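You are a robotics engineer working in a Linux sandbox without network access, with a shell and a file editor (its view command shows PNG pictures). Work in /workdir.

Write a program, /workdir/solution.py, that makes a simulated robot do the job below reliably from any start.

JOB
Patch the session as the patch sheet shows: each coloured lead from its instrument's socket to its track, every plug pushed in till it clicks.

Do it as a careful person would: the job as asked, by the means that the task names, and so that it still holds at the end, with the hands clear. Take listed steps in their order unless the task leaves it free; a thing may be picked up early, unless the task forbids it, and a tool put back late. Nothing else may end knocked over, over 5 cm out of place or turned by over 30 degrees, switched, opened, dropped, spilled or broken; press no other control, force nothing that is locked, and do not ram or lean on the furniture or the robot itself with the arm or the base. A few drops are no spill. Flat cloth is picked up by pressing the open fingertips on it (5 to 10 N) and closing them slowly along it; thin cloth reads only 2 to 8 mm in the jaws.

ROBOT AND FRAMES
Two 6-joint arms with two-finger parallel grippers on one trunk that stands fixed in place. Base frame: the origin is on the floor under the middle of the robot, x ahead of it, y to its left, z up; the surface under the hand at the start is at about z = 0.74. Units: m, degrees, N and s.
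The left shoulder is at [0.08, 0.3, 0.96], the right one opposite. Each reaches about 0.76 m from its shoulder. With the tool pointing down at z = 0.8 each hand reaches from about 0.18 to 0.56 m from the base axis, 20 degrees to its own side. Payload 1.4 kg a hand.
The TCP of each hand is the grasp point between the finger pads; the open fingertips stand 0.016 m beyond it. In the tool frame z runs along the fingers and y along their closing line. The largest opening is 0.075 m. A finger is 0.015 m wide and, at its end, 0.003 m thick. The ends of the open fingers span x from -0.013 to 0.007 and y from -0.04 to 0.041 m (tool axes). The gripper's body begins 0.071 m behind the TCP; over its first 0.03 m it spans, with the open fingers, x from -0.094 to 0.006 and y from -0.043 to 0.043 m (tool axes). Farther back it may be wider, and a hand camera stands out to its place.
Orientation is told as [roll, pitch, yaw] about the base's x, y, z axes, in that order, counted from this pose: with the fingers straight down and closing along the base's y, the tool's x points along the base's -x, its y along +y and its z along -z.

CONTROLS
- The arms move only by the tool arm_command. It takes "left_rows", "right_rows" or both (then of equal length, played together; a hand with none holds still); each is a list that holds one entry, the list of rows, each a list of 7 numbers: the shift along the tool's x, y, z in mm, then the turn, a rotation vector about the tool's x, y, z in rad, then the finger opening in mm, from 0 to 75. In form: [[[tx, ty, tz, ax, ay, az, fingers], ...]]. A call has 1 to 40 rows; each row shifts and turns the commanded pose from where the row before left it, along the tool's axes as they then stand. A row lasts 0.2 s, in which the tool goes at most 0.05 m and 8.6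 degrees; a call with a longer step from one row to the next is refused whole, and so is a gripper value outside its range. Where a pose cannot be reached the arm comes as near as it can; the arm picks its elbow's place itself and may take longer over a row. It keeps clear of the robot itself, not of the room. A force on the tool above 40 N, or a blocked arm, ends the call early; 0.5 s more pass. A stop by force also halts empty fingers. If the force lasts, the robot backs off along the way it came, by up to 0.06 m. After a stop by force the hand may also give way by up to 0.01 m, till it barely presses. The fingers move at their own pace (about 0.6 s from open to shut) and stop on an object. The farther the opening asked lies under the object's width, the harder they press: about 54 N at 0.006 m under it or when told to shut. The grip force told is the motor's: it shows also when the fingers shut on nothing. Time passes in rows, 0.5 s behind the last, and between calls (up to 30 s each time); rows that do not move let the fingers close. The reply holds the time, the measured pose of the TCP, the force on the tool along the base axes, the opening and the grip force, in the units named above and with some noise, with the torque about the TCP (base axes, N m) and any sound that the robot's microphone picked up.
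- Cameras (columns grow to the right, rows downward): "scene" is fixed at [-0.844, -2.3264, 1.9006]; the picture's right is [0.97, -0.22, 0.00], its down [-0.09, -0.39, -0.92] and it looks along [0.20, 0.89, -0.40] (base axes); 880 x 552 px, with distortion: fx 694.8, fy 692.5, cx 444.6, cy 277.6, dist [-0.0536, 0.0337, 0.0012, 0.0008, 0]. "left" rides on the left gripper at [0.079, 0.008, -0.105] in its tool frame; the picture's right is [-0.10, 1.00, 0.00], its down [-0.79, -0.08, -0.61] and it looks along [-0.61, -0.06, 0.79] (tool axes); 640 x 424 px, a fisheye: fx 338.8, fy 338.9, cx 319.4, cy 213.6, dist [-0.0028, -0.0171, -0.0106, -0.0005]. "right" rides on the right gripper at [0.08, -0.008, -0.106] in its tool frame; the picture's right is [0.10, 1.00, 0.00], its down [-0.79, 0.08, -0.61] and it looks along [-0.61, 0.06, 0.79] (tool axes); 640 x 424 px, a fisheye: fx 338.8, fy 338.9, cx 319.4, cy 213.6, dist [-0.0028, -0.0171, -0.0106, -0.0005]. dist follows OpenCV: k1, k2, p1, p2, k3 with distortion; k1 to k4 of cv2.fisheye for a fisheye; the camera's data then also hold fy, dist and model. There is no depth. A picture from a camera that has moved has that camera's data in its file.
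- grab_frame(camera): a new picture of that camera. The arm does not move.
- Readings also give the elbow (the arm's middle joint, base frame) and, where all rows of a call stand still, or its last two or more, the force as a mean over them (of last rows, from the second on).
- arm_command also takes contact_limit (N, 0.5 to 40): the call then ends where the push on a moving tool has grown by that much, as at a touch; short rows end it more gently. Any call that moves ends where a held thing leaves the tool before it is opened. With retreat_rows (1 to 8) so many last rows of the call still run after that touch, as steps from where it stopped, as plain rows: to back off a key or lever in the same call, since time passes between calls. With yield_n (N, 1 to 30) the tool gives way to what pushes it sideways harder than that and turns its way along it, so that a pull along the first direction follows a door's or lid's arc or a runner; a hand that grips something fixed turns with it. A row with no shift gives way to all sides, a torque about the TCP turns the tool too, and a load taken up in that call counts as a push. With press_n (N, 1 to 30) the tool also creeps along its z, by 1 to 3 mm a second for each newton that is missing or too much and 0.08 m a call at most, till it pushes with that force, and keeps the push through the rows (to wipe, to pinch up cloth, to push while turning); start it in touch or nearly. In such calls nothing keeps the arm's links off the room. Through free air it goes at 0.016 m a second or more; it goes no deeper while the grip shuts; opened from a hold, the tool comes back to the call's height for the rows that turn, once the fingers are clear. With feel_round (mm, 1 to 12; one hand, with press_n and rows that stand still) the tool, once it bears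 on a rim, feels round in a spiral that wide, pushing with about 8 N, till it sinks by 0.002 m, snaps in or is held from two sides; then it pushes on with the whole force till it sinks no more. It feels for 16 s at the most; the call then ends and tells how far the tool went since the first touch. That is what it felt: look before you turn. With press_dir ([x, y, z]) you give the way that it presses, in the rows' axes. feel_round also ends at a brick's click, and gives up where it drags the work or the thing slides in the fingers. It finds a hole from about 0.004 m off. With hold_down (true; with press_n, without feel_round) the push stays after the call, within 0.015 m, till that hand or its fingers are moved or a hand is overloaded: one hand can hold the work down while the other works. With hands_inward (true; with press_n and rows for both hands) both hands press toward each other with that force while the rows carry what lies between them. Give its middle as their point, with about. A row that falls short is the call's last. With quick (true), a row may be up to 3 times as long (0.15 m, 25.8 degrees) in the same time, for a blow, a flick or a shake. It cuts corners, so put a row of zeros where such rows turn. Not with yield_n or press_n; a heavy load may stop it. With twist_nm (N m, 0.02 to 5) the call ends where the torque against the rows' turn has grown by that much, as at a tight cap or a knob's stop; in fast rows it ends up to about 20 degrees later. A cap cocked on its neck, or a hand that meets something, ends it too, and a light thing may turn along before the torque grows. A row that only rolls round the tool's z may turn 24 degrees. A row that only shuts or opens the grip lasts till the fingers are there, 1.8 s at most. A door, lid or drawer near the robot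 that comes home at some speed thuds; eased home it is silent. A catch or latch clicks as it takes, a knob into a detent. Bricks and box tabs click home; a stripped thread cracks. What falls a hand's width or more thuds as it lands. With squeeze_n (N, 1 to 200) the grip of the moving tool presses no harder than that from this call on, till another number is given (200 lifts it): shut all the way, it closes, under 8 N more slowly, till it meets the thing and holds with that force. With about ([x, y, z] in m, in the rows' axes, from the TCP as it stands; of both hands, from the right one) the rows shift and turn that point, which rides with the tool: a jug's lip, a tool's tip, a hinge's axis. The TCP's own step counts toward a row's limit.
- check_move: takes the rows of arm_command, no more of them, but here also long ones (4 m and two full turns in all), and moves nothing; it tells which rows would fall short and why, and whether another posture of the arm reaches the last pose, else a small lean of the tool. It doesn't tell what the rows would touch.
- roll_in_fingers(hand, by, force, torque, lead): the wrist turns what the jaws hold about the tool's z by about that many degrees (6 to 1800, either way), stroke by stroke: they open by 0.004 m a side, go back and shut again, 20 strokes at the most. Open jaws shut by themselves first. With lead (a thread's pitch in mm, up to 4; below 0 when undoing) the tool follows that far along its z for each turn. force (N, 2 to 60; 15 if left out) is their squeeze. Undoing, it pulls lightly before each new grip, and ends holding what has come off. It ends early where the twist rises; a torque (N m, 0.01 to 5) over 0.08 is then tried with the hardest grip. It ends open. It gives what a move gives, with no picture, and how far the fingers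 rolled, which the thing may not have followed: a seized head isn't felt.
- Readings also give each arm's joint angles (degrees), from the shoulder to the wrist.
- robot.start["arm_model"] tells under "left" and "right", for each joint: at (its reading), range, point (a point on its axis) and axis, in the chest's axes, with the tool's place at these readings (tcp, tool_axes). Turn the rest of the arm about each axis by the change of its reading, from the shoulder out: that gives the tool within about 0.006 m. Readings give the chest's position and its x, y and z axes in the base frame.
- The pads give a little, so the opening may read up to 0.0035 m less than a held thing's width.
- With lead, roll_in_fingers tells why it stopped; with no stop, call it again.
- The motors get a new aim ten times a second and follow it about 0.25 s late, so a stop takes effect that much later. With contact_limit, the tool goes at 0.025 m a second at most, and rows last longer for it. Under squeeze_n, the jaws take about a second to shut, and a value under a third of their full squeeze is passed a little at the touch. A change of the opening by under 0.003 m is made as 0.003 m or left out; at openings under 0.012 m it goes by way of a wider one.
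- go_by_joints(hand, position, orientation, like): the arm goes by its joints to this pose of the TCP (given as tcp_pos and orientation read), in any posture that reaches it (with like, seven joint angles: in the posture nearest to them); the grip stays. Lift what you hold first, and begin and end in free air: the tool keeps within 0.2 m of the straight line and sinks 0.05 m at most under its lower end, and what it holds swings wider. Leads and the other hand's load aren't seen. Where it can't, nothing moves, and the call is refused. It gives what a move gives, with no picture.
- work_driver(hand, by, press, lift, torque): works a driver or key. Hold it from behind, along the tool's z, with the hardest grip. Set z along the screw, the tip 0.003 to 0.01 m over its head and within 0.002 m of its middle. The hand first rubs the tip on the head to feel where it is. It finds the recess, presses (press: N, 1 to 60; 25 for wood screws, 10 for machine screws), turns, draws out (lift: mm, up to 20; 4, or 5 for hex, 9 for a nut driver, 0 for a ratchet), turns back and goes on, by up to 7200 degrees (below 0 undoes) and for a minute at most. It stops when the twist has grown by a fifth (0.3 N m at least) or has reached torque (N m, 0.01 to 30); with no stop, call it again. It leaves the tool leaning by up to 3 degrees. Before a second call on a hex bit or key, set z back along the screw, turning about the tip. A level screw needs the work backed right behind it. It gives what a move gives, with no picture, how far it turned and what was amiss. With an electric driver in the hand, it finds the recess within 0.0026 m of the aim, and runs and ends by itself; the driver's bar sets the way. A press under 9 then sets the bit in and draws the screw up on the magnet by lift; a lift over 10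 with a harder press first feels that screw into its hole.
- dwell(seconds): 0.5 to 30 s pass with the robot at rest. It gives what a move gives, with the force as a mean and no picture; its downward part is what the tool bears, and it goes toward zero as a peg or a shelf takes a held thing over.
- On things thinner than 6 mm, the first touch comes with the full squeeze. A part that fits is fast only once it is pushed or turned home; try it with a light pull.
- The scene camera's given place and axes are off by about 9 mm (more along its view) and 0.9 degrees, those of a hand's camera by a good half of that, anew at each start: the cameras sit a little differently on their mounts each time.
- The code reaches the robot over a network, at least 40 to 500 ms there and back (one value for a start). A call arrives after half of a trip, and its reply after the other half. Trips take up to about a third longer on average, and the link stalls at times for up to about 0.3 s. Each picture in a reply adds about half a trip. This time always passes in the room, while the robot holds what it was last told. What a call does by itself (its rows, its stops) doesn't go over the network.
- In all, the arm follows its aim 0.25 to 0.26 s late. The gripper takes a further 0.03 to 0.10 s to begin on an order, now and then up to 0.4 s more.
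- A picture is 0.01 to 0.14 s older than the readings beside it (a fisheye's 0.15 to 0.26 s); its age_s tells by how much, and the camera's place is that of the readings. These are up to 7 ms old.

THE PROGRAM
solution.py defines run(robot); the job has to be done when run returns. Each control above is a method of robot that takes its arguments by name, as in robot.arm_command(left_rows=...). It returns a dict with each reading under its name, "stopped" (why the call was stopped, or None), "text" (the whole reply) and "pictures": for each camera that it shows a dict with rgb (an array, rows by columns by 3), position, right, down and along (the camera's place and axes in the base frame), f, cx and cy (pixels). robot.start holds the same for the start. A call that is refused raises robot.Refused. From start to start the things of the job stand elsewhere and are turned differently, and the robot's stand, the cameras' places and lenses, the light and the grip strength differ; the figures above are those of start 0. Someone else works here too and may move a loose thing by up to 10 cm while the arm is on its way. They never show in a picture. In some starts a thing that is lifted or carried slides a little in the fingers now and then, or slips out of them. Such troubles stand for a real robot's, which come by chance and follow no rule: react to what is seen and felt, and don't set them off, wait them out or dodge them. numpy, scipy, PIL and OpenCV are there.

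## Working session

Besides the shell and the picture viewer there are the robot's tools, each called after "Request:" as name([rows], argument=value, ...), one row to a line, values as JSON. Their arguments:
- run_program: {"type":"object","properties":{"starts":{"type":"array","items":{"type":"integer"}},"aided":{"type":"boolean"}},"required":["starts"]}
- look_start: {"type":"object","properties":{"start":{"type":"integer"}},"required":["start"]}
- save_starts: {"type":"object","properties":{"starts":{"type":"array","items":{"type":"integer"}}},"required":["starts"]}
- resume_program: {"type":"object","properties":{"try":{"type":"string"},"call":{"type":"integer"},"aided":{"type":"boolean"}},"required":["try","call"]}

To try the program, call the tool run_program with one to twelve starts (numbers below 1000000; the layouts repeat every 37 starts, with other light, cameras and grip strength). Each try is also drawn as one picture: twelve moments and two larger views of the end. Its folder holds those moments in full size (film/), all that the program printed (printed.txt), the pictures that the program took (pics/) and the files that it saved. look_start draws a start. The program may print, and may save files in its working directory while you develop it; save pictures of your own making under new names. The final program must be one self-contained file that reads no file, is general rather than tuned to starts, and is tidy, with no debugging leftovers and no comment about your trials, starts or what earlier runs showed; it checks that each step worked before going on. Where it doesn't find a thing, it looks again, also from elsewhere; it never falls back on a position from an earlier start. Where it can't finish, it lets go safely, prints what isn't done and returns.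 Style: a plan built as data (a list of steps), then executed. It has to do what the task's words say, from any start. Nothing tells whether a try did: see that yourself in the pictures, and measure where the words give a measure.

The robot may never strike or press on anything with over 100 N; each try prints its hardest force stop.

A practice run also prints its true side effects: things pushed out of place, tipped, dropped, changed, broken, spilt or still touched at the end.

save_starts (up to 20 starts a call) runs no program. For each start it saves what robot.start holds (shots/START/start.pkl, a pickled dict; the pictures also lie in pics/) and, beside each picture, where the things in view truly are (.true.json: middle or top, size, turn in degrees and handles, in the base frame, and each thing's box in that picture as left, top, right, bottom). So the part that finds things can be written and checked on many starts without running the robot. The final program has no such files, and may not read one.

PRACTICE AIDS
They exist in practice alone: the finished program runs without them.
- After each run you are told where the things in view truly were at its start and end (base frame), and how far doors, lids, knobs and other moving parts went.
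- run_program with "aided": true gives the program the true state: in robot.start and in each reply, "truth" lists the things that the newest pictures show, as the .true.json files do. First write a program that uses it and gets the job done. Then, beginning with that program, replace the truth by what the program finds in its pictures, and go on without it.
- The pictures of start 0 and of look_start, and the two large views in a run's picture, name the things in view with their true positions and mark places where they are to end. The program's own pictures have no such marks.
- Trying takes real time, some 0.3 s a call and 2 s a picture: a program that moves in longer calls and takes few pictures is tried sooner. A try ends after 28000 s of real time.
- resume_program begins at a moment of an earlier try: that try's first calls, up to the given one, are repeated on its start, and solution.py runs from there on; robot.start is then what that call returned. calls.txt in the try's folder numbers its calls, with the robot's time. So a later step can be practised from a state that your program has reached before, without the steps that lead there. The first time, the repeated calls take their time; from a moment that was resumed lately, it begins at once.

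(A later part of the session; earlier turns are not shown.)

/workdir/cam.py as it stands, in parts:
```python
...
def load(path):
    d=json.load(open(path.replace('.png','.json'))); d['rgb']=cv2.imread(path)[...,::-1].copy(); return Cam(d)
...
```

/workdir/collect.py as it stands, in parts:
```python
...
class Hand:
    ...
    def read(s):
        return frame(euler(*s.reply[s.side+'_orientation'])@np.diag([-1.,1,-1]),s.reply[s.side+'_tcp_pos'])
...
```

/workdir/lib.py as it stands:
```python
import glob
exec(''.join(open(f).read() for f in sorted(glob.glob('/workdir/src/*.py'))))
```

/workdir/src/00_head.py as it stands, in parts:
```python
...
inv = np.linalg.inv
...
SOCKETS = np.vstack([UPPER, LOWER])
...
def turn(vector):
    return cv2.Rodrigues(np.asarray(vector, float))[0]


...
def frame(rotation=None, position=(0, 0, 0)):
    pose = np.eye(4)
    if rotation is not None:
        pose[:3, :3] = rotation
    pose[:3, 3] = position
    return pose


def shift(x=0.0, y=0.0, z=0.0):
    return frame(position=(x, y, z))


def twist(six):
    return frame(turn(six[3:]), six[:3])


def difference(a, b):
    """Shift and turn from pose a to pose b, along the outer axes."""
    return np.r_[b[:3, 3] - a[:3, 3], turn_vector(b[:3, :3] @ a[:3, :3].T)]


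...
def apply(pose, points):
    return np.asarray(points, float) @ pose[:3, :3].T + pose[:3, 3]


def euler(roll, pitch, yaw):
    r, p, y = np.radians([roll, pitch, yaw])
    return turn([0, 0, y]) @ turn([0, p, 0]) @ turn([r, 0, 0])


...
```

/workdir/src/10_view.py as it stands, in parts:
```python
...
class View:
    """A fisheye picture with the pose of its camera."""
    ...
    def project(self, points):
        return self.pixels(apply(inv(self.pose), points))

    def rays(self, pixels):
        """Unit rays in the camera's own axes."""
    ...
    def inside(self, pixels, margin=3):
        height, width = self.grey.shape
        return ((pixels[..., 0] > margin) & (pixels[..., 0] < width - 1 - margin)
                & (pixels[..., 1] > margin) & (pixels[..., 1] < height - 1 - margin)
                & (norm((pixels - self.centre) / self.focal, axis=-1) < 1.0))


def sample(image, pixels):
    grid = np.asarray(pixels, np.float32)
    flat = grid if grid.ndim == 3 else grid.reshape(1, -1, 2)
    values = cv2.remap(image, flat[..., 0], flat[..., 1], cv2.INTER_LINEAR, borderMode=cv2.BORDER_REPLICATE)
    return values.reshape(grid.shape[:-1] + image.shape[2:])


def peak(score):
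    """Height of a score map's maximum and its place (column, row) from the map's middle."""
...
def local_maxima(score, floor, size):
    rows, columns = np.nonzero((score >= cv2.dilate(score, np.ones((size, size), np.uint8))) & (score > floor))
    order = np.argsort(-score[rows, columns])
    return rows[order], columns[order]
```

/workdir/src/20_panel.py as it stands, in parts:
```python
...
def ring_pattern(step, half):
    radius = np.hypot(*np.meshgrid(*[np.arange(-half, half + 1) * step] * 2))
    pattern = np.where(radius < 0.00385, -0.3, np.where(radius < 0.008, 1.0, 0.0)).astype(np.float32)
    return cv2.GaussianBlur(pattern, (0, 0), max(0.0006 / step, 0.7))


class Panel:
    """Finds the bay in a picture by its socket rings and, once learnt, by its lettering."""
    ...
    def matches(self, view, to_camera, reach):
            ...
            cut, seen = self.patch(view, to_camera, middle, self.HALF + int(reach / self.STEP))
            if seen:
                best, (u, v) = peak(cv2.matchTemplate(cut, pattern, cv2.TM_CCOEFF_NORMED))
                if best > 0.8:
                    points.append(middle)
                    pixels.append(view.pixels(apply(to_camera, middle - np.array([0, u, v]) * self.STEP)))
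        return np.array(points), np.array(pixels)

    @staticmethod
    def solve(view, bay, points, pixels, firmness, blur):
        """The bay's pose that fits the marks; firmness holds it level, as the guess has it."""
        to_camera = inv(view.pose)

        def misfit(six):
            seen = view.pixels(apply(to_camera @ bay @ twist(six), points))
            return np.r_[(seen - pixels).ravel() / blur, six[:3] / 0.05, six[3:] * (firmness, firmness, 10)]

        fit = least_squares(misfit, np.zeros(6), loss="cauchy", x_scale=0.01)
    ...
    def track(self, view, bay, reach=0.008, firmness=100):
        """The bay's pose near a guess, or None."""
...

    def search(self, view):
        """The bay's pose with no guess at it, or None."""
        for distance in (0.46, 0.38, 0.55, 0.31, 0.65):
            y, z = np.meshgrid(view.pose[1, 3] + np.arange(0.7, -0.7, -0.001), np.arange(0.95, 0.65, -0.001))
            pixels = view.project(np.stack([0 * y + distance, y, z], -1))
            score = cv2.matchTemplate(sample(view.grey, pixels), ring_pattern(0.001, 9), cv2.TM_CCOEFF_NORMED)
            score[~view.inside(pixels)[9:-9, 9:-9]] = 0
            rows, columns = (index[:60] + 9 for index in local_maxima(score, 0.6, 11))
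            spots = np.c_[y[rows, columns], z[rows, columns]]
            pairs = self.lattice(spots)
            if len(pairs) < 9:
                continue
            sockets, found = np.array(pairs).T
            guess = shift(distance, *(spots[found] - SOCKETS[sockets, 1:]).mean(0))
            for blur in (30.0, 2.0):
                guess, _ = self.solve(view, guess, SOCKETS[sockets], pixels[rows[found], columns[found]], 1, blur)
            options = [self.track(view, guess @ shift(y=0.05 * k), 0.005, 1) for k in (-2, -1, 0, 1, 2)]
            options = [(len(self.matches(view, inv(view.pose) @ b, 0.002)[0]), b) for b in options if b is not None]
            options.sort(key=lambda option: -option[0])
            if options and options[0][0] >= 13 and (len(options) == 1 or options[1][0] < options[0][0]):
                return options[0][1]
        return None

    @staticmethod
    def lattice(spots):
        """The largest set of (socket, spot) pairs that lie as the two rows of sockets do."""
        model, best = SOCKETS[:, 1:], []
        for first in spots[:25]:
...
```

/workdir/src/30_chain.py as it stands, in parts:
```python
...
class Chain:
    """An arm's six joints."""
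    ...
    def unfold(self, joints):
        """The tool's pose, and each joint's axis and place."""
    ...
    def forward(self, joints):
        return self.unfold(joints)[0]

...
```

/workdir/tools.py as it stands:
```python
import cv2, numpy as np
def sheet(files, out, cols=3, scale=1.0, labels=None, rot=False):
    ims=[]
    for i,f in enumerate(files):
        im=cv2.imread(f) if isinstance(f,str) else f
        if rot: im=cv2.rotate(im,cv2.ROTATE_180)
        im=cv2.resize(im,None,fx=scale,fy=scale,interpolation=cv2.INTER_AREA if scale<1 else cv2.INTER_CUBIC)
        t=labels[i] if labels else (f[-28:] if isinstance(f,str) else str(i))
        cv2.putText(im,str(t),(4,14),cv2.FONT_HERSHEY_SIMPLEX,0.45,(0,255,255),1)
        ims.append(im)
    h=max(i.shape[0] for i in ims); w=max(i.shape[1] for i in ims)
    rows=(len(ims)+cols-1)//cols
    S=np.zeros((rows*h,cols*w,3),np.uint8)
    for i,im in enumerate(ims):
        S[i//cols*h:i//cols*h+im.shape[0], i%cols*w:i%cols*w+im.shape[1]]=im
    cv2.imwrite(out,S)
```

View /workdir/tmp/a.png

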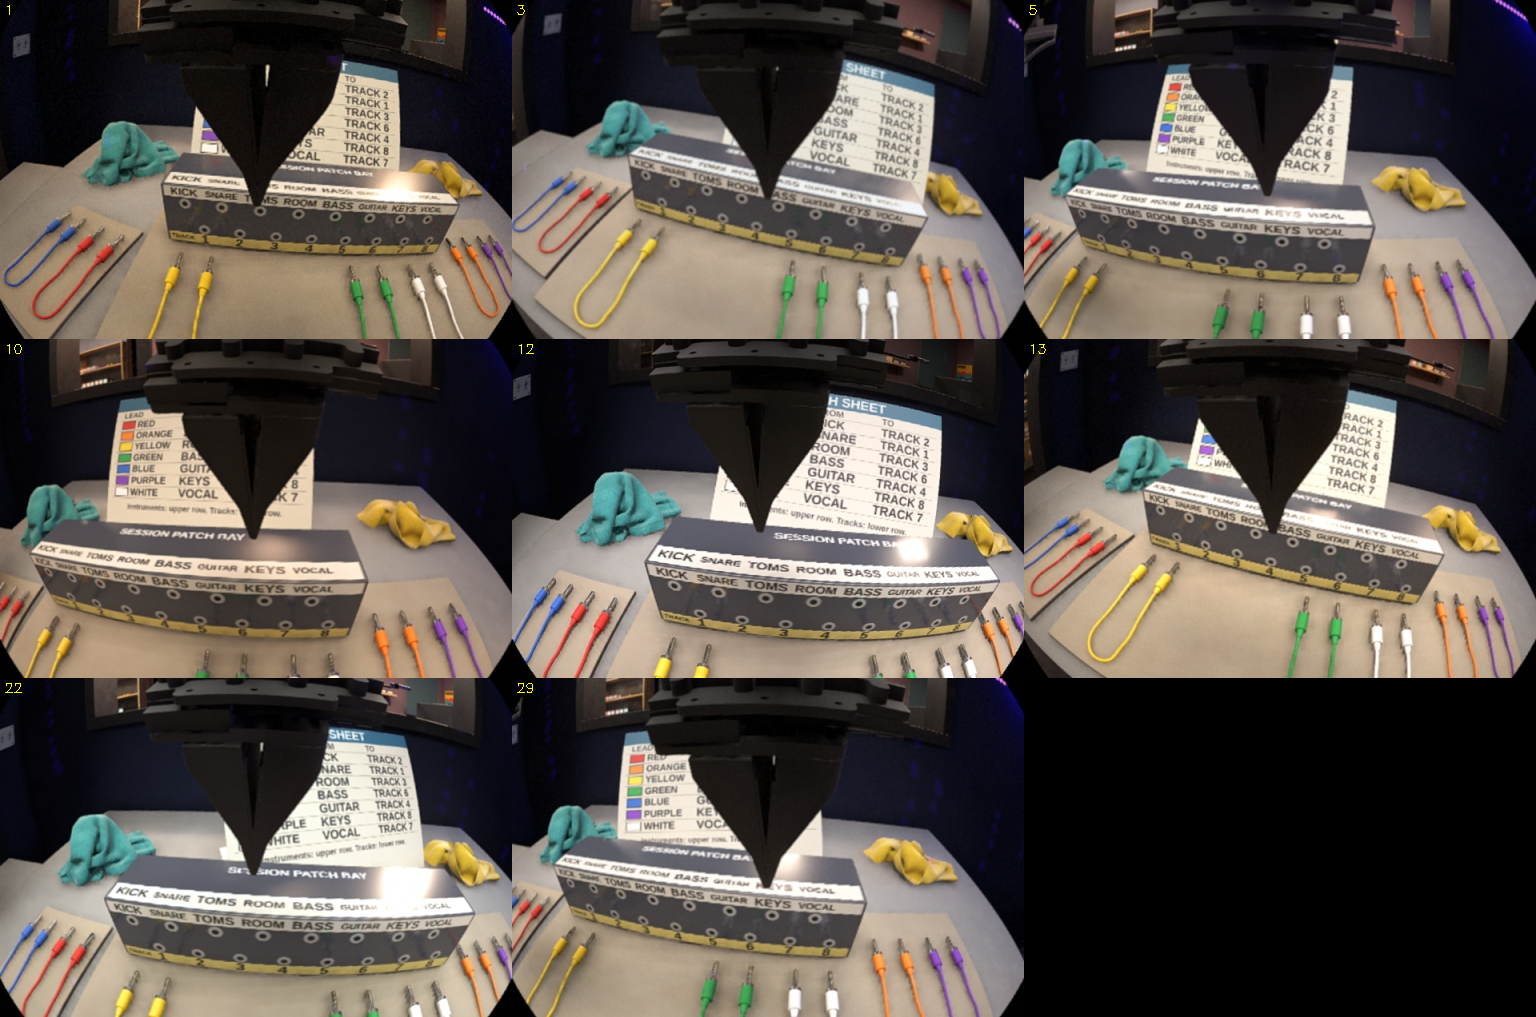

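```bash
cd /workdir && cat > a2.py <<'E'
from lib import *
import pickle,time
np.set_printoptions(precision=4,suppress=True,linewidth=200)
self=Panel()
for s in (12,22,10):
    d=pickle.load(open(f'runs/008_start{s}/out.pkl','rb'))
    view=View(d['right'][0]['pic'])
    for distance in (0.46, 0.38, 0.55, 0.31, 0.65):
            y, z = np.meshgrid(view.pose[1, 3] + np.arange(0.7, -0.7, -0.001), np.arange(0.95, 0.65, -0.001))
            pixels = view.project(np.stack([0 * y + distance, y, z], -1))
            score = cv2.matchTemplate(sample(view.grey, pixels), ring_pattern(0.001, 9), cv2.TM_CCOEFF_NORMED)
            score[~view.inside(pixels)[9:-9, 9:-9]] = 0
            rows, columns = (index[:60] + 9 for index in local_maxima(score, 0.6, 11))
            spots = np.c_[y[rows, columns], z[rows, columns]]
            pairs = self.lattice(spots)
            print(s,distance,len(spots),len(pairs))
            if len(pairs) < 9: continue
            sockets, found = np.array(pairs).T
            guess = shift(distance, *(spots[found] - SOCKETS[sockets, 1:]).mean(0))
            for blur in (30.0, 2.0):
                guess, e = self.solve(view, guess, SOCKETS[sockets], pixels[rows[found], columns[found]], 1, blur)
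            print(sockets,e.round(1),guess[:3,3])
            options = [self.track(view, guess @ shift(y=0.05 * k), 0.005, 1) for k in (-2, -1, 0, 1, 2)]
            print([None if b is None else len(self.matches(view, inv(view.pose) @ b, 0.002)[0]) for b in options])
E
python3 a2.py
```

```text
12 0.46 0 0
12 0.38 8 0
12 0.55 0 0
12 0.31 0 0
12 0.65 3 0
22 0.46 0 0
22 0.38 3 0
22 0.55 0 0
22 0.31 0 0
22 0.65 1 0
10 0.46 0 0
10 0.38 10 10
[ 0  1  2  3  4  5  6  7 10 11] [0.  0.6 0.6 0.5 0.5 0.3 0.3 0.3 0.4 0.2] [ 0.4069 -0.1179  0.7407]
[12, 13, 14, 12, 10]
10 0.55 0 0
10 0.31 0 0
10 0.65 1 0
```

```bash
cd /workdir && cat > a2.py <<'E'
from lib import *
import pickle,time
np.set_printoptions(precision=2,suppress=True,linewidth=200)
self=Panel()
for s in (12,22,10,1,13):
    d=pickle.load(open(f'runs/008_start{s}/out.pkl','rb'))
    view=View(d['right'][0]['pic'])
    for distance in np.arange(0.34,0.58,0.02):
            y, z = np.meshgrid(view.pose[1, 3] + np.arange(0.7, -0.7, -0.001), np.arange(0.95, 0.65, -0.001))
            pixels = view.project(np.stack([0 * y + distance, y, z], -1))
            score = cv2.matchTemplate(sample(view.grey, pixels), ring_pattern(0.001, 10), cv2.TM_CCOEFF_NORMED)
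            score[~view.inside(pixels)[10:-10, 10:-10]] = 0
            r,c=local_maxima(score, 0.5, 11)
            rows, columns = (index[:60] + 10 for index in (r,c))
            spots = np.c_[y[rows, columns], z[rows, columns]]
            pairs = self.lattice(spots)
            print(s,round(distance,2),len(spots),len(pairs),score[r,c][:18])
E
python3 a2.py
```

```text
12 0.34 6 0 [0.53 0.53 0.52 0.51 0.51 0.51]
12 0.36 2 0 [0.53 0.52]
12 0.38 15 0 [0.59 0.59 0.56 0.55 0.55 0.54 0.54 0.54 0.52 0.51 0.51 0.51 0.5  0.5  0.5 ]
12 0.4 21 16 [0.86 0.86 0.84 0.84 0.83 0.83 0.79 0.76 0.72 0.71 0.7  0.7  0.7  0.69 0.69 0.65 0.52 0.52]
12 0.42 16 16 [0.92 0.91 0.91 0.9  0.89 0.89 0.89 0.86 0.82 0.79 0.79 0.79 0.78 0.78 0.77 0.77]
12 0.44 16 16 [0.78 0.76 0.76 0.75 0.75 0.75 0.75 0.74 0.73 0.73 0.72 0.72 0.72 0.7  0.69 0.68]
12 0.46 13 13 [0.58 0.56 0.56 0.55 0.54 0.54 0.54 0.53 0.53 0.53 0.53 0.52 0.52]
12 0.48 2 0 [0.52 0.51]
12 0.5 2 0 [0.52 0.5 ]
12 0.52 4 0 [0.58 0.55 0.53 0.5 ]
12 0.54 6 0 [0.56 0.53 0.53 0.52 0.52 0.52]
12 0.56 6 0 [0.56 0.54 0.53 0.53 0.51 0.51]
22 0.34 7 0 [0.55 0.55 0.53 0.53 0.53 0.52 0.51]
22 0.36 0 0 []
22 0.38 3 0 [0.59 0.52 0.52]
22 0.4 26 16 [0.77 0.77 0.76 0.74 0.73 0.73 0.73 0.73 0.65 0.65 0.64 0.64 0.63 0.62 0.62 0.58 0.54 0.54]
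22 0.42 20 16 [0.9  0.87 0.87 0.86 0.86 0.85 0.85 0.82 0.77 0.76 0.76 0.76 0.76 0.74 0.72 0.7  0.51 0.51]
22 0.44 16 16 [0.81 0.8  0.79 0.79 0.78 0.78 0.78 0.75 0.74 0.73 0.72 0.71 0.71 0.69 0.68 0.68]
22 0.46 16 16 [0.61 0.61 0.6  0.6  0.59 0.58 0.58 0.58 0.57 0.57 0.57 0.55 0.55 0.54 0.54 0.54]
22 0.48 2 0 [0.51 0.51]
22 0.5 3 0 [0.51 0.51 0.5 ]
22 0.52 4 0 [0.56 0.53 0.51 0.51]
22 0.54 3 0 [0.57 0.51 0.51]
22 0.56 7 0 [0.58 0.56 0.52 0.52 0.51 0.51 0.5 ]
10 0.34 10 0 [0.55 0.54 0.54 0.52 0.52 0.52 0.52 0.52 0.51 0.51]
10 0.36 2 0 [0.52 0.5 ]
10 0.38 15 9 [0.6  0.57 0.56 0.56 0.56 0.54 0.54 0.53 0.53 0.52 0.52 0.51 0.51 0.51 0.51]
10 0.4 19 16 [0.83 0.82 0.79 0.79 0.76 0.74 0.72 0.69 0.69 0.68 0.67 0.67 0.65 0.65 0.64 0.63 0.56 0.52]
10 0.42 16 16 [0.88 0.85 0.83 0.83 0.82 0.77 0.77 0.76 0.76 0.75 0.73 0.7  0.7  0.69 0.66 0.65]
10 0.44 16 16 [0.78 0.77 0.74 0.73 0.71 0.7  0.68 0.67 0.65 0.63 0.62 0.61 0.59 0.56 0.56 0.53]
10 0.46 6 6 [0.58 0.56 0.55 0.55 0.52 0.5 ]
10 0.48 2 0 [0.53 0.51]
10 0.5 1 0 [0.54]
10 0.52 3 0 [0.52 0.52 0.5 ]
10 0.54 4 0 [0.54 0.53 0.53 0.52]
10 0.56 9 0 [0.56 0.54 0.54 0.53 0.52 0.52 0.52 0.51 0.5 ]
1 0.34 0 0 []
1 0.36 1 0 [0.52]
1 0.38 0 0 []
1 0.4 0 0 []
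1 0.42 1 0 [0.54]
1 0.44 13 0 [0.63 0.58 0.57 0.53 0.53 0.53 0.52 0.52 0.52 0.52 0.51 0.5  0.5 ]
1 0.46 32 12 [0.7  0.67 0.63 0.62 0.61 0.6  0.59 0.58 0.58 0.56 0.56 0.55 0.55 0.54 0.54 0.54 0.53 0.53]
1 0.48 35 16 [0.84 0.84 0.83 0.79 0.77 0.73 0.73 0.73 0.72 0.72 0.71 0.68 0.65 0.65 0.63 0.62 0.6  0.55]
1 0.5 21 16 [0.9  0.89 0.88 0.88 0.87 0.87 0.86 0.85 0.8  0.78 0.78 0.77 0.76 0.76 0.75 0.71 0.56 0.52]
1 0.52 17 16 [0.87 0.86 0.86 0.86 0.85 0.85 0.85 0.83 0.8  0.8  0.8  0.78 0.78 0.75 0.74 0.73 0.51]
1 0.54 18 16 [0.8  0.79 0.78 0.76 0.76 0.76 0.74 0.74 0.74 0.72 0.72 0.72 0.71 0.71 0.66 0.65 0.54 0.5 ]
1 0.56 18 16 [0.69 0.67 0.65 0.65 0.62 0.62 0.62 0.62 0.61 0.6  0.6  0.59 0.58 0.54 0.54 0.53 0.52 0.51]
13 0.34 0 0 []
13 0.36 0 0 []
13 0.38 0 0 []
13 0.4 0 0 []
13 0.42 0 0 []
13 0.44 2 0 [0.52 0.5 ]
13 0.46 11 7 [0.67 0.63 0.62 0.6  0.55 0.55 0.54 0.52 0.52 0.51 0.51]
13 0.48 24 12 [0.77 0.74 0.73 0.72 0.7  0.68 0.67 0.65 0.6  0.56 0.55 0.55 0.54 0.54 0.54 0.53 0.52 0.52]
13 0.5 26 16 [0.81 0.8  0.79 0.78 0.76 0.76 0.76 0.74 0.71 0.7  0.69 0.69 0.66 0.6  0.6  0.55 0.55 0.54]
13 0.52 20 16 [0.85 0.84 0.83 0.82 0.77 0.76 0.76 0.75 0.75 0.73 0.73 0.72 0.71 0.68 0.65 0.64 0.55 0.53]
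13 0.54 19 16 [0.84 0.83 0.81 0.8  0.8  0.77 0.76 0.76 0.74 0.72 0.71 0.67 0.67 0.62 0.6  0.53 0.53 0.53]
13 0.56 17 13 [0.82 0.82 0.8  0.75 0.73 0.72 0.72 0.71 0.7  0.66 0.65 0.57 0.53 0.53 0.52 0.52 0.5 ]
```

```bash
cd /workdir && python3 - <<'E'
s=open('src/20_panel.py').read()
a=s.index('    def search(self, view):'); b=s.index('    @staticmethod\n    def lattice')
s=s[:a]+'''    def search(self, view):
        """The bay's pose with no guess at it, or None."""
        y, z = np.meshgrid(view.pose[1, 3] + np.arange(0.7, -0.7, -0.001), np.arange(0.95, 0.65, -0.001))
        planes = []
        for distance in view.pose[0, 3] + 0.12 * 1.1 ** np.arange(16):
            pixels = view.project(np.stack([0 * y + distance, y, z], -1))
            score = cv2.matchTemplate(sample(view.grey, pixels), ring_pattern(0.001, 10), cv2.TM_CCOEFF_NORMED)
            score[~view.inside(pixels)[10:-10, 10:-10]] = 0
            rows, columns = (index[:40] for index in local_maxima(score, 0.55, 11))
            at = rows + 10, columns + 10
            planes.append((score[rows, columns][:14].sum(), distance, np.c_[y[at], z[at]], pixels[at]))
        for _, distance, spots, pixels in sorted(planes, key=lambda plane: -plane[0])[:3]:
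            pairs = self.lattice(spots)
            if len(pairs) < 9:
                continue
            sockets, found = np.array(pairs).T
            guess = shift(distance, *(spots[found] - SOCKETS[sockets, 1:]).mean(0))
            for blur in (30.0, 2.0):
                guess, _ = self.solve(view, guess, SOCKETS[sockets], pixels[found], 1, blur)
            options = [self.track(view, guess @ shift(y=0.05 * k), 0.005, 1) for k in (-2, -1, 0, 1, 2)]
            options = [(len(self.matches(view, inv(view.pose) @ b, 0.002)[0]), b) for b in options if b is not None]
            options.sort(key=lambda option: -option[0])
            if options and options[0][0] >= 13 and (len(options) == 1 or options[1][0] < options[0][0]):
                return options[0][1]
        return None

'''+s[b:]
open('src/20_panel.py','w').write(s)
E
cat > a3.py <<'E'
from lib import *
import pickle,time
np.set_printoptions(precision=2,suppress=True,linewidth=200)
P=Panel()
out={}
for s in (1,3,5,10,12,13,22,29):
    d=pickle.load(open(f'runs/008_start{s}/out.pkl','rb'))
    v=View(d['right'][0]['pic']); t=time.time(); bay=P.search(v)
    print(s,None if bay is None else bay[:3,3].round(3),round(time.time()-t,2))
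    for side in ('right','left'):
        E=np.eye(4); L=[]
        B=shift(bay[0,3],bay[1,3],0.748)
        if side=='right': E=inv(v.read)@B@inv(bay)@v.read
        for e in d[side]:
            w=View(e['pic']); w.pose=w.read@E
            b=P.track(w,B,0.016,1)
            if b is None:
                w.pose=w.read; b=P.search(w)
            if b is not None:
                C=inv(b)@w.pose   # camera in bay frame
                E=inv(w.read)@B@C
                pts,pix=P.matches(w,inv(C),0.002)
                L.append(dict(C=C,read=w.read,q=np.radians(np.array(e['q'])[Chain.JOINTS]),pts=pts,pix=pix,e=e,n=len(pts)))
        print('  ',side,len(d[side]),[l['n'] for l in L])
        out[s,side]=(d['start'],B,L)
pickle.dump(out,open('tmp/cal.pkl','wb'))
E
python3 a3.py
```

```text
1 [ 0.5  -0.3   0.75] 0.89
   right 13 [16, 16, 14, 12, 14, 15, 10, 12, 6, 9, 11, 11]
   left 6 [11, 13, 15, 6, 8]
3 [ 0.5  -0.2   0.75] 0.85
   right 14 [16, 16, 10, 12, 13, 12, 11, 11, 12, 7]
   left 7 [12, 14, 15, 9]
5 [ 0.44 -0.1   0.74] 0.87
   right 14 [14, 16, 11, 15, 14, 15, 12, 13, 12, 7, 9]
   left 9 [13, 13, 7, 9]
10 [ 0.41 -0.12  0.74] 0.84
   right 14 [14, 16, 13, 13, 13, 13, 12, 14, 7, 10, 12, 9]
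   left 9 [11, 15, 13, 9]
12 [ 0.41 -0.3   0.75] 0.84
   right 1 [16]
   left 0 []
13 [ 0.51 -0.21  0.76] 0.88
   right 14 [16, 16, 11, 14, 15, 14, 10, 12, 12, 7, 10]
   left 7 [12, 12]
22 [ 0.41 -0.27  0.76] 0.89
   right 1 [16]
   left 0 []
29 [ 0.45 -0.11  0.75] 0.88
   right 14 [14, 16, 11, 13, 14, 13, 12, 13, 12, 13, 12, 6, 6, 8]
   left 9 [15, 14, 6, 8, 7, 6]
```

```bash
cd /workdir && cat > a4.py <<'E'
from lib import *
import pickle,time
np.set_printoptions(precision=2,suppress=True,linewidth=200)
out=pickle.load(open('tmp/cal.pkl','rb'))
for (s,side),(start,B,L) in out.items():
    L=[l for l in L if l['n']>=9]
    if len(L)<8: continue
    ch=Chain(start['arm_model'][side],np.array(start['chest position']))
    mount=inv(ch.tool)@View(start['pictures'][side]).read
    Q=[ch.solve(l['read']@inv(mount),l['q']) for l in L]
    print(s,'q diff',np.degrees(np.abs(np.array(Q)-[l['q'] for l in L]).max(0)))
    for name in ('mount','joint','grav'):
        def f(x):
            b=frame(turn([0,0,x[2]]),[B[0,3]+x[0],B[1,3]+x[1],0.748+x[3]])
            r=[]
            for l,q in zip(L,Q):
                dq=x[10:16]*(name!='mount')
                if name=='grav':
                    T,ax,pt=ch.unfold(q)
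                    com=T[:3,3]-0.12*T[:3,2]
                    tau=np.cross(com-pt,[0,0,-1.0]); tau=(tau*ax).sum(1)
                    dq=dq+x[16:22]*tau
                T=ch.forward(q+dq)@mount@twist(x[4:10])
                d=difference(T,b@l['C'])
                r+=[*(d[:3]/0.001),*(np.degrees(d[3:])/0.25)]
            return np.r_[r,x[3]/0.002,x[4:7]/0.005,np.degrees(x[7:10])/0.6,np.degrees(x[10:16])/3,x[16:22]/0.1]
        r=least_squares(f,np.zeros(22),x_scale=0.01); x=r.x
        e=r.fun[:6*len(L)].reshape(-1,6)
        print('  ',name,'rms mm',e[:,:3].std(0),'deg',e[:,3:].std(0)*.25,'bay',(B[:2,3]+x[:2])*1000,np.degrees(x[2]).round(1),(x[3]*1000).round(1),'mount',x[4:7]*1000,np.degrees(x[7:10]),'dq',np.degrees(x[10:16]),x[16:22] if name=='grav' else '')
E
python3 a4.py; for s in 1 3 5 10 13 29; do python3 - <<E
import json
t=json.load(open('/workdir/shots/$s/pics/000_scene.true.json'))
t=t if isinstance(t,list) else t.get('things',t)
print($s,[ (x.get('centre') or x.get('middle')) for x in t if 'green jack plug' in str(x.get('name'))])
E
done
```

```text
1 q diff [0.15 0.34 0.34 0.14 0.08 0.14]
   mount rms mm [0.94 1.41 0.92] deg [0.68 0.61 0.24] bay [ 499.36 -310.5 ] -0.3 2.6 mount [7.08 3.19 6.19] [ 0.58 -2.11  0.5 ] dq [0. 0. 0. 0. 0. 0.] 
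   joint rms mm [0.68 0.34 0.41] deg [0.14 0.13 0.12] bay [ 496.77 -314.16] -0.4 1.7 mount [1.35 2.97 6.3 ] [-0.75 -0.3  -0.21] dq [-0.    0.36  0.1   0.87  1.39  1.66] 
   grav rms mm [0.42 0.31 0.33] deg [0.14 0.11 0.13] bay [ 496.26 -314.18] -0.3 1.2 mount [1.31 2.1  6.21] [-0.68 -0.3  -0.21] dq [ 0.   -0.41 -0.47  0.86  1.37  1.62] [ 0.    0.04  0.04  0.05  0.01 -0.03]
3 q diff [0.16 0.13 0.27 0.24 0.06 0.15]
   mount rms mm [1.72 1.16 1.97] deg [0.77 1.21 0.42] bay [ 500.91 -213.  ] -1.0 -0.9 mount [-5.11 -0.61  0.7 ] [ 1.05  1.55 -5.98] dq [0. 0. 0. 0. 0. 0.] 
   joint rms mm [0.42 0.35 0.41] deg [0.18 0.09 0.13] bay [ 496.51 -221.73] -0.7 0.1 mount [ 1.   -0.48 -1.31] [-0.65  0.1  -0.25] dq [ 0.    0.56 -0.25  1.69  2.59 -5.7 ] 
   grav rms mm [0.35 0.33 0.4 ] deg [0.17 0.09 0.12] bay [ 496.17 -222.1 ] -0.7 0.2 mount [ 0.69 -0.29 -1.6 ] [-0.64  0.13 -0.21] dq [-0.    0.28 -0.46  1.61  2.62 -5.7 ] [ 0.    0.01  0.02 -0.01 -0.02 -0.04]
5 q diff [0.12 0.19 0.29 0.27 0.1  0.14]
   mount rms mm [0.59 1.51 1.08] deg [0.8  0.15 0.16] bay [ 456.15 -110.08] 0.1 2.9 mount [-2.43  0.85  0.55] [-2.07 -0.9   0.59] dq [0. 0. 0. 0. 0. 0.] 
   joint rms mm [0.35 0.43 0.42] deg [0.15 0.08 0.09] bay [ 460.52 -109.59] 0.0 0.2 mount [-4.27  0.07 -1.46] [-0.03  0.04  0.23] dq [-0.    0.17  0.18 -2.42  1.03  0.68] 
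   grav rms mm [0.31 0.43 0.39] deg [0.13 0.08 0.09] bay [ 460.4  -110.06] 0.0 0.1 mount [-4.61 -0.02 -1.51] [-0.    0.07  0.27] dq [-0.   -0.17  0.01 -2.45  1.08  0.67] [ 0.    0.02  0.02  0.02 -0.01 -0.01]
10 q diff [0.23 0.09 0.22 0.22 0.15 0.14]
   mount rms mm [0.64 0.79 0.69] deg [0.44 0.71 0.21] bay [ 399.43 -106.04] 0.3 2.9 mount [ 3.07  3.1  -7.23] [ 0.64 -0.21  2.7 ] dq [0. 0. 0. 0. 0. 0.] 
   joint rms mm [0.49 0.68 0.56] deg [0.11 0.2  0.09] bay [ 399.34 -102.41] 0.5 0.2 mount [-0.59  1.82 -5.98] [-0.15  0.03  0.15] dq [-0.    0.65 -0.08 -0.27 -1.85  2.01] 
   grav rms mm [0.3  0.58 0.52] deg [0.1  0.14 0.09] bay [ 398.59 -103.64] 0.5 0.2 mount [-1.25  1.6  -6.25] [0.04 0.04 0.19] dq [-0.   -0.1  -0.27 -0.34 -1.79  2.05] [ 0.    0.03  0.03  0.06  0.06 -0.01]
13 q diff [0.1  0.24 0.29 0.13 0.14 0.19]
   mount rms mm [1.31 1.49 1.24] deg [0.94 0.35 0.28] bay [ 499.88 -211.24] -0.6 -0.2 mount [-12.75  -1.71   3.32] [ 1.63  3.52 -6.25] dq [0. 0. 0. 0. 0. 0.] 
   joint rms mm [0.62 0.62 0.51] deg [0.23 0.09 0.17] bay [ 496.61 -215.58] 0.0 0.1 mount [-2.36 -1.09  2.34] [-0.08 -0.13 -0.39] dq [ 0.    0.69 -0.17  1.44  0.6  -7.53] 
   grav rms mm [0.41 0.61 0.35] deg [0.23 0.1  0.18] bay [ 496.08 -216.22] 0.1 0.0 mount [-2.88 -1.4   1.99] [-0.03 -0.09 -0.34] dq [-0.    0.08 -0.68  1.35  0.63 -7.59] [-0.    0.03  0.05  0.03  0.03 -0.03]
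29 q diff [0.11 0.14 0.21 0.2  0.07 0.14]
   mount rms mm [0.28 0.7  0.62] deg [0.31 0.25 0.22] bay [ 449.47 -106.45] 0.1 -0.4 mount [1.99 2.85 4.18] [ 0.36 -0.15 -0.58] dq [0. 0. 0. 0. 0. 0.] 
   joint rms mm [0.3  0.41 0.22] deg [0.06 0.04 0.12] bay [ 447.58 -108.98] 0.0 0.5 mount [0.94 3.93 3.18] [-0.45  0.1   0.04] dq [ 0.    0.4  -0.23  0.95  0.29  0.01] 
   grav rms mm [0.28 0.4  0.21] deg [0.05 0.04 0.12] bay [ 447.24 -110.11] 0.0 0.7 mount [0.11 4.24 2.77] [-0.39  0.16  0.11] dq [-0.    0.05 -0.41  0.85  0.39  0.  ] [ 0.    0.02  0.02  0.   -0.   -0.02]
1 [[0.44, -0.358, 0.755], [0.44, -0.402, 0.755]]
3 [[0.44, -0.258, 0.755], [0.44, -0.302, 0.755]]
5 [[0.39, -0.158, 0.755], [0.39, -0.202, 0.755]]
10 [[0.34, -0.158, 0.755], [0.34, -0.202, 0.755]]
13 [[0.44, -0.258, 0.755], [0.44, -0.302, 0.755]]
29 [[0.39, -0.158, 0.755], [0.39, -0.202, 0.755]]
```

```bash
cd /workdir && cat > a5.py <<'E'
from lib import *
import pickle
from tools import sheet
ims=[];lab=[]
for s in (1,3,5,10,13,29):
    d=pickle.load(open(f'runs/008_start{s}/out.pkl','rb'))
    st=d['start']; ch=Chain(st['arm_model']['right'],np.array(st['chest position']))
    mount=inv(ch.tool)@View(st['pictures']['right']).read
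    for e in d['right']:
        v=View(e['pic'])
        if e['g']>0.07 and (v.read@inv(mount))[0,2]<0:
            print(s,e['g'],mount[:3,3].round(4))
            for sg in (1,-1):
                p=v.pixels(apply(inv(mount),[0.007,sg*e['g']/2,0.014]))
                c=cv2.getRectSubPix(v.rgb,(70,70),tuple(map(float,p)))
                ims.append(cv2.cvtColor(c,cv2.COLOR_RGB2BGR)); lab.append(f'{s} {sg}')
sheet(ims,'tmp/a.png',cols=6,scale=3.5,rot=True,labels=lab)
E
python3 a5.py
```

```text
1 0.0749 [ 0.0793 -0.0078 -0.1077]
3 0.0748 [ 0.0801 -0.0078 -0.1075]
5 0.0746 [ 0.0797 -0.0077 -0.1079]
10 0.075 [ 0.0795 -0.0077 -0.1076]
13 0.0749 [ 0.0794 -0.0078 -0.1078]
```

View /workdir/tmp/a.png

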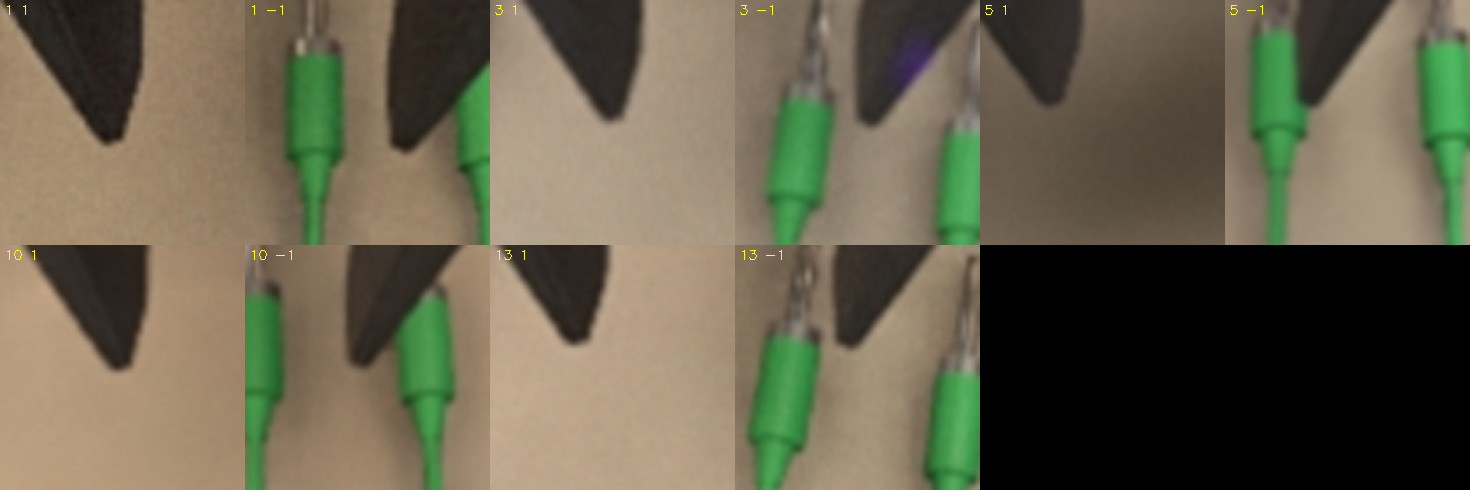

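```bash
cd /workdir && cat > a6.py <<'E'
from lib import *
import pickle
np.set_printoptions(precision=2,suppress=True,linewidth=200)
out=pickle.load(open('tmp/cal.pkl','rb'))
for s in (1,3,5):
  for side in ('right','left'):
    d=pickle.load(open(f'runs/008_start{s}/out.pkl','rb'))
    st=d['start']; ch=Chain(st['arm_model'][side],np.array(st['chest position']))
    M=np.array([(inv(ch.forward(np.radians(np.array(e['q'])[Chain.JOINTS])))@View(e['pic']).read)[:3,3]*1000 for e in d[side]])
    T=frame(euler(*st[side+'_orientation'])@np.diag([-1.,1,-1]),st[side+'_tcp_pos'])
    print(s,side,M.mean(0),M.std(0),'start by reading',(inv(T)@View(st['pictures'][side]).read)[:3,3]*1000,'by model',(inv(ch.tool)@View(st['pictures'][side]).read)[:3,3]*1000, st[side+'_joint angles'], st['arm_model'][side]['at'])
print({k:v for k,v in d['right'][0]['pic'].items() if k!='rgb'})
print(st['text'][:1500])
E
python3 a6.py; grep -m3 -n "joints allow" -r runs/008_start5/printed.txt | cut -c1-700
```

```text
1 right [  78.66   -7.66 -107.6 ] [0.47 0.24 0.26] start by reading [  79.46   -7.68 -107.66] by model [  79.32   -7.81 -107.69] [-59.0, 1.4, 0.0, 95.4, 82.8, 90.4, -58.8] [-58.96, 1.4, 0.0, 95.43, 82.85, 90.4, -58.82]
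1 left [  80.2     7.85 -106.57] [0.17 0.36 0.26] start by reading [  80.23    7.79 -105.97] by model [  80.22    8.1  -105.9 ] [0.1, 4.6, 0.0, 92.0, 83.4, 90.2, -0.1] [0.1, 4.62, 0.0, 92.04, 83.38, 90.22, -0.12]
3 right [  79.44   -7.78 -107.47] [0.45 0.23 0.19] start by reading [  79.45   -7.61 -107.56] by model [  80.13   -7.79 -107.5 ] [-55.3, 2.8, 0.0, 93.8, 83.1, 90.5, -55.2] [-55.35, 2.81, 0.0, 93.76, 83.12, 90.5, -55.22]
3 left [  79.21    7.39 -105.99] [0.29 0.21 0.24] start by reading [  78.91    7.15 -106.09] by model [  79.21    7.14 -106.18] [0.1, 4.6, 0.0, 91.9, 83.6, 89.8, -0.1] [0.05, 4.63, 0.0, 91.86, 83.61, 89.79, -0.08]
5 right [  79.06   -7.49 -107.66] [0.41 0.23 0.2 ] start by reading [  79.3    -7.58 -108.09] by model [  79.68   -7.75 -107.93] [10.4, 6.0, 0.0, 90.5, 83.6, 89.8, 10.3] [10.43, 6.01, 0.0, 90.55, 83.56, 89.8, 10.34]
5 left [  79.88    6.76 -105.87] [0.38 0.1  0.26] start by reading [  79.94    6.8  -106.05] by model [  79.97    6.62 -105.9 ] [46.9, 23.6, 0.0, 68.4, 86.6, 89.7, 46.7] [46.89, 23.62, 0.0, 68.38, 86.61, 89.7, 46.73]
{'position': array([ 0.21, -0.23,  1.04]), 'right': array([-0.09,  1.  , -0.04]), 'down': array([0.46, 0.08, 0.89]), 'along': array([ 0.88,  0.06, -0.46]), 'f': 338.8, 'cx': 319.4, 'cy': 213.6, 'fy': 338.9, 'dist': array([-0.  , -0.02, -0.01, -0.  ]), 'model': 'fisheye', 'age_s': 0.196}
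time_s: 0.0
left_tcp_pos: [0.2741, 0.023, 1.0124]
left_orientation: [-1.2, -0.7, -0.2]
left_wrist_force: [-0.2, 0.7, 0.1]
left_torque: [-0.02, 0.0, -0.01]
left_grip_width: 0.075
left_gripper_force: 0.0
left_joint angles: [46.9, 23.6, 0.0, 68.4, 86.6, 89.7, 46.7]
left_elbow: [0.1459, 0.208, 1.2023]
right_tcp_pos: [0.3082, -0.2458, 1.014]
right_orientation: [0.2, 0.1, 0.1]
right_wrist_force: [-0.1, -0.1, 0.1]
right_torque: [0.0, 0.02, 0.02]
right_grip_width: 0.075
right_gripper_force: 0.1
right_joint angles: [10.4, 6.0, 0.0, 90.5, 83.6, 89.8, 10.3]
right_elbow: [0.107, -0.2909, 1.2231]
chest position: [0.0001, -0.0, 0.9601]
chest axes: [[1.0, -0.0004, 0.0], [0.0004, 1.0, 0.0], [0.0, 0.0, 1.0]]
3:right joints allow a turn about the tool's z of: [80.0, 0.0]
7:right joints allow a turn about the tool's z of: [80.0, 0.0]
11:right joints allow a turn about the tool's z of: [80.0, 0.0]
```

```bash
cd /workdir && cat > a7.py <<'E'
from lib import *
import pickle
np.set_printoptions(precision=2,suppress=True,linewidth=200)
out=pickle.load(open('tmp/cal.pkl','rb'))
FINGERTIP=np.array([0.007,0.0015,0.014])
def tips(view,mount,opening):
    light=np.log(view.rgb.max(2).astype(np.float32)+20)
    found=[]
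    u,v=np.meshgrid(*[np.arange(-14,15.)]*2)
    for side in (1,-1):
        point=np.array([0.007,side*(opening/2+0.0015),0.014])
        inside=np.minimum(np.minimum(v,(side*u+2.3+0.28*v)),(2.3+0.76*v-side*u)*0.8)
        wedge=cv2.GaussianBlur(np.clip(0.5-inside,0,1).astype(np.float32),(0,0),1.0)
        guess=view.pixels(apply(inv(mount),point))
        cut=cv2.getRectSubPix(light,(111,111),tuple(map(float,guess)))
        best,off=peak(cv2.matchTemplate(cut,wedge,cv2.TM_CCOEFF_NORMED))
        found.append((point,guess+off,best))
    return found
for s in (1,3,5,10,13,29):
  for side in ('right','left'):
    start,B,L=out[s,side]
    d=pickle.load(open(f'runs/008_start{s}/out.pkl','rb'))
    ch=Chain(start['arm_model'][side],np.array(start['chest position']))
    mount=inv(ch.tool)@View(start['pictures'][side]).read
    TT=[]
    for e in [dict(pic=start['pictures'][side],g=0.075)]+d[side]:
        if e['g']>0.07:
            v=View(e['pic']); t=tips(v,mount,e['g']); print(s,side,[(a[1].round(1),round(a[2],2)) for a in t]); TT.append((v,t))
    L=[l for l in L if l['n']>=9]
    if len(L)<8: continue
    Q=[ch.solve(l['read']@inv(mount),l['q']) for l in L]
    def f(x):
        b=frame(turn([0,0,x[2]]),[B[0,3]+x[0],B[1,3]+x[1],0.748+x[3]]); r=[]
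        for l,q in zip(L,Q):
            T,ax,pt=ch.unfold(q); tau=(np.cross(T[:3,3]-0.12*T[:3,2]-pt,[0,0,-1.0])*ax).sum(1)
            T=ch.forward(q+x[10:16]+0.03*tau)@mount@twist(x[4:10])
            dd=difference(T,b@l['C']); r+=[*(dd[:3]/0.0005),*(np.degrees(dd[3:])/0.15)]
        return np.r_[r,x[3]/0.002,x[4:7]/0.005,np.degrees(x[7:10])/0.6,np.degrees(x[10:16])/3]
    x=least_squares(f,np.zeros(16),x_scale=0.01).x
    M=mount@twist(x[4:10])
    v,t=max(TT,key=lambda a:min(a[1][0][2],a[1][1][2]))
    r=v.rays(np.array([t[0][1],t[1][1]]))@M[:3,:3].T
    k=(0.075+0.003)/(r[0,1]/r[0,2]-r[1,1]/r[1,2])
    print('    tips in tool',(M[:3,3]+r/r[:,2:]*k)*1000 .__float__(),'cam',M[:3,3]*1000)
E
python3 a7.py | sed 's/array//g'
```

```text
1 right [(([410.9, 175.4]), 0.98), (([221.2, 159.4]), 0.95)]
1 right [(([410.8, 175.4]), 0.98), (([221.7, 158.5]), 0.98)]
1 right [(([410.7, 175.4]), 0.99), (([221.8, 158.2]), 0.94)]
    tips in tool [[  4.76  38.    12.77]
 [  5.01 -40.    12.77]] cam [  73.35   -5.86 -104.47]
1 left [(([411.5, 167.6]), 0.95), (([243.5, 182.1]), 0.98)]
3 right [(([406.7, 184.4]), 0.98), (([227.8, 168.2]), 0.97)]
3 right [(([406.2, 184.3]), 0.99), (([228.2, 168.3]), 0.83)]
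3 right [(([406.4, 184.3]), 0.99), (([228.5, 168.4]), 0.93)]
    tips in tool [[  5.84  38.87  13.26]
 [  6.26 -39.13  13.26]] cam [  81.64   -7.47 -108.78]
3 left [(([416.1, 178.5]), 0.95), (([231.8, 190. ]), 0.97)]
5 right [(([420.9, 184.2]), 0.79), (([244.2, 172.1]), 0.77)]
5 right [(([400.3, 176.1]), 0.66), (([218.2, 162.4]), 0.65)]
5 right [(([421. , 186.1]), 0.97), (([243.5, 172.4]), 0.94)]
    tips in tool [[  5.14  40.09  13.59]
 [  4.91 -37.91  13.59]] cam [  80.17  -12.99 -109.27]
5 left [(([408.2, 169.8]), 0.97), (([219.7, 185.3]), 0.98)]
5 left [(([407.6, 169.2]), 0.96), (([220.4, 185.2]), 0.98)]
10 right [(([408.3, 182.8]), 0.75), (([233. , 168.8]), 0.88)]
10 right [(([407.9, 180.4]), 0.93), (([233.9, 167.9]), 0.96)]
10 right [(([407.8, 180.8]), 0.99), (([233.3, 167.7]), 0.93)]
    tips in tool [[  6.35  38.32  12.78]
 [  6.03 -39.68  12.78]] cam [  81.7    -9.22 -113.93]
10 left [(([408.8, 167.2]), 0.96), (([223.2, 184.2]), 0.97)]
10 left [(([408.5, 167.3]), 0.97), (([223.2, 184.1]), 0.98)]
13 right [(([417., 189.]), 0.98), (([234.1, 173.3]), 0.96)]
13 right [(([416.9, 188.7]), 0.99), (([234.4, 173.4]), 0.85)]
13 right [(([416.6, 188.2]), 0.99), (([234.3, 173.4]), 0.93)]
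    tips in tool [[  5.37  38.65  13.65]
 [  4.8  -39.35  13.65]] cam [  79.    -10.51 -105.22]
13 left [(([409.5, 172.6]), 0.95), (([230.6, 188.8]), 0.98)]
29 right [(([411.3, 168.9]), 0.98), (([226.9, 155.5]), 0.96)]
29 right [(([395.6, 148. ]), 0.63), (([228.1, 153.2]), 0.71)]
29 right [(([394.2, 147.5]), 0.63), (([228.2, 152.5]), 0.71)]
    tips in tool [[  6.32  38.82  12.9 ]
 [  5.57 -39.18  12.9 ]] cam [  73.64   -7.63 -109.08]
29 left [(([382.5, 168.6]), 0.94), (([209.7, 183.8]), 0.98)]
29 left [(([382.4, 168.6]), 0.94), (([210. , 183.4]), 0.98)]
```

```bash
cd /workdir && cat > a8.py <<'E'
from lib import *
import pickle
from tools import sheet
np.set_printoptions(precision=2,suppress=True,linewidth=200)
out=pickle.load(open('tmp/cal.pkl','rb'))
LAY=dict(yellow=(-0.06,0.148),green=(-0.06,-0.048),white=(-0.06,-0.144),orange=(0,-0.263),purple=(0,-0.358))
ims=[]
for (s,side),(start,B,L) in out.items():
    if side!='right' or len(L)<5: continue
    l=L[-1] if s in(1,) else L[1]
    for l in (L[0],L[5] if len(L)>5 else L[1]):
        v=View(l['e']['pic']); v.pose=l['C']
        x,y=np.meshgrid(np.arange(0.08,-0.26,-0.001),np.arange(0.5,-0.5,-0.001),indexing='ij')
        px=v.project(np.stack([x,y,0*x+0.0067],-1)); im=sample(v.rgb,px); im[~v.inside(px)]=0
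        ims.append(cv2.cvtColor(im,cv2.COLOR_RGB2BGR))
    v=View(L[0]['e']['pic']); v.pose=L[0]['C']
    mat=np.median(sample(v.rgb,v.project([[-0.04,y,0] for y in np.arange(0,0.1,0.01)])),0)
    txt=''
    for k,(x,y) in LAY.items():
        p=v.project(np.array([[x-0.012+d,y,0.0067] for d in (-0.006,0,0.006)]))
        if v.inside(p).all():
            c=np.median(sample(v.rgb,p),0); txt+=f' {k} {c.astype(int)} {np.log((c+10)/(mat+10))}'
    print(s,mat,txt)
sheet(ims[:8],'tmp/a.png',cols=2,scale=0.8)
E
python3 a8.py
```

```text
1 [166.5 143.  114.5]  yellow [235 187  33] [ 0.33  0.25 -1.06] green [ 63 151  70] [-0.88  0.05 -0.44] white [219 202 176] [0.26 0.33 0.4 ] orange [238 120  39] [ 0.34 -0.16 -0.93] purple [115  63 140] [-0.35 -0.74  0.19]
3 [189. 171. 148.]  yellow [237 204  65] [ 0.22  0.17 -0.75] green [ 73 174  89] [-0.87  0.02 -0.47] white [243 241 236] [0.24 0.33 0.44] orange [241 151  73] [ 0.23 -0.12 -0.64] purple [138  78 186] [-0.3  -0.72  0.22]
5 [166.5 148.  125.5]  yellow [187 152  36] [ 0.11  0.03 -1.08] green [ 59 139  74] [-0.94 -0.06 -0.48] white [246 238 229] [0.37 0.45 0.57] orange [254 157  77] [ 0.4   0.06 -0.44] purple [141  79 192] [-0.16 -0.57  0.4 ]
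10 [184.5 157.  127. ]  yellow [233 180  45] [ 0.22  0.13 -0.91] orange [255 144  53] [ 0.31 -0.08 -0.78] purple [146  78 175] [-0.22 -0.64  0.3 ]
13 [218.  189.5 159. ]  yellow [255 231  78] [ 0.15  0.19 -0.65] green [ 80 192  96] [-0.93  0.01 -0.47] white [255 251 239] [0.15 0.27 0.39] orange [255 163  77] [ 0.15 -0.14 -0.66] purple [147  81 187] [-0.37 -0.78  0.15]
29 [185. 166. 143.]  yellow [197 159  41] [ 0.06 -0.04 -1.1 ] green [ 62 155  82] [-1.   -0.06 -0.51] white [255 253 246] [0.31 0.4  0.51] orange [255 165  76] [ 0.31 -0.01 -0.58] purple [148  84 199] [-0.21 -0.63  0.31]
```

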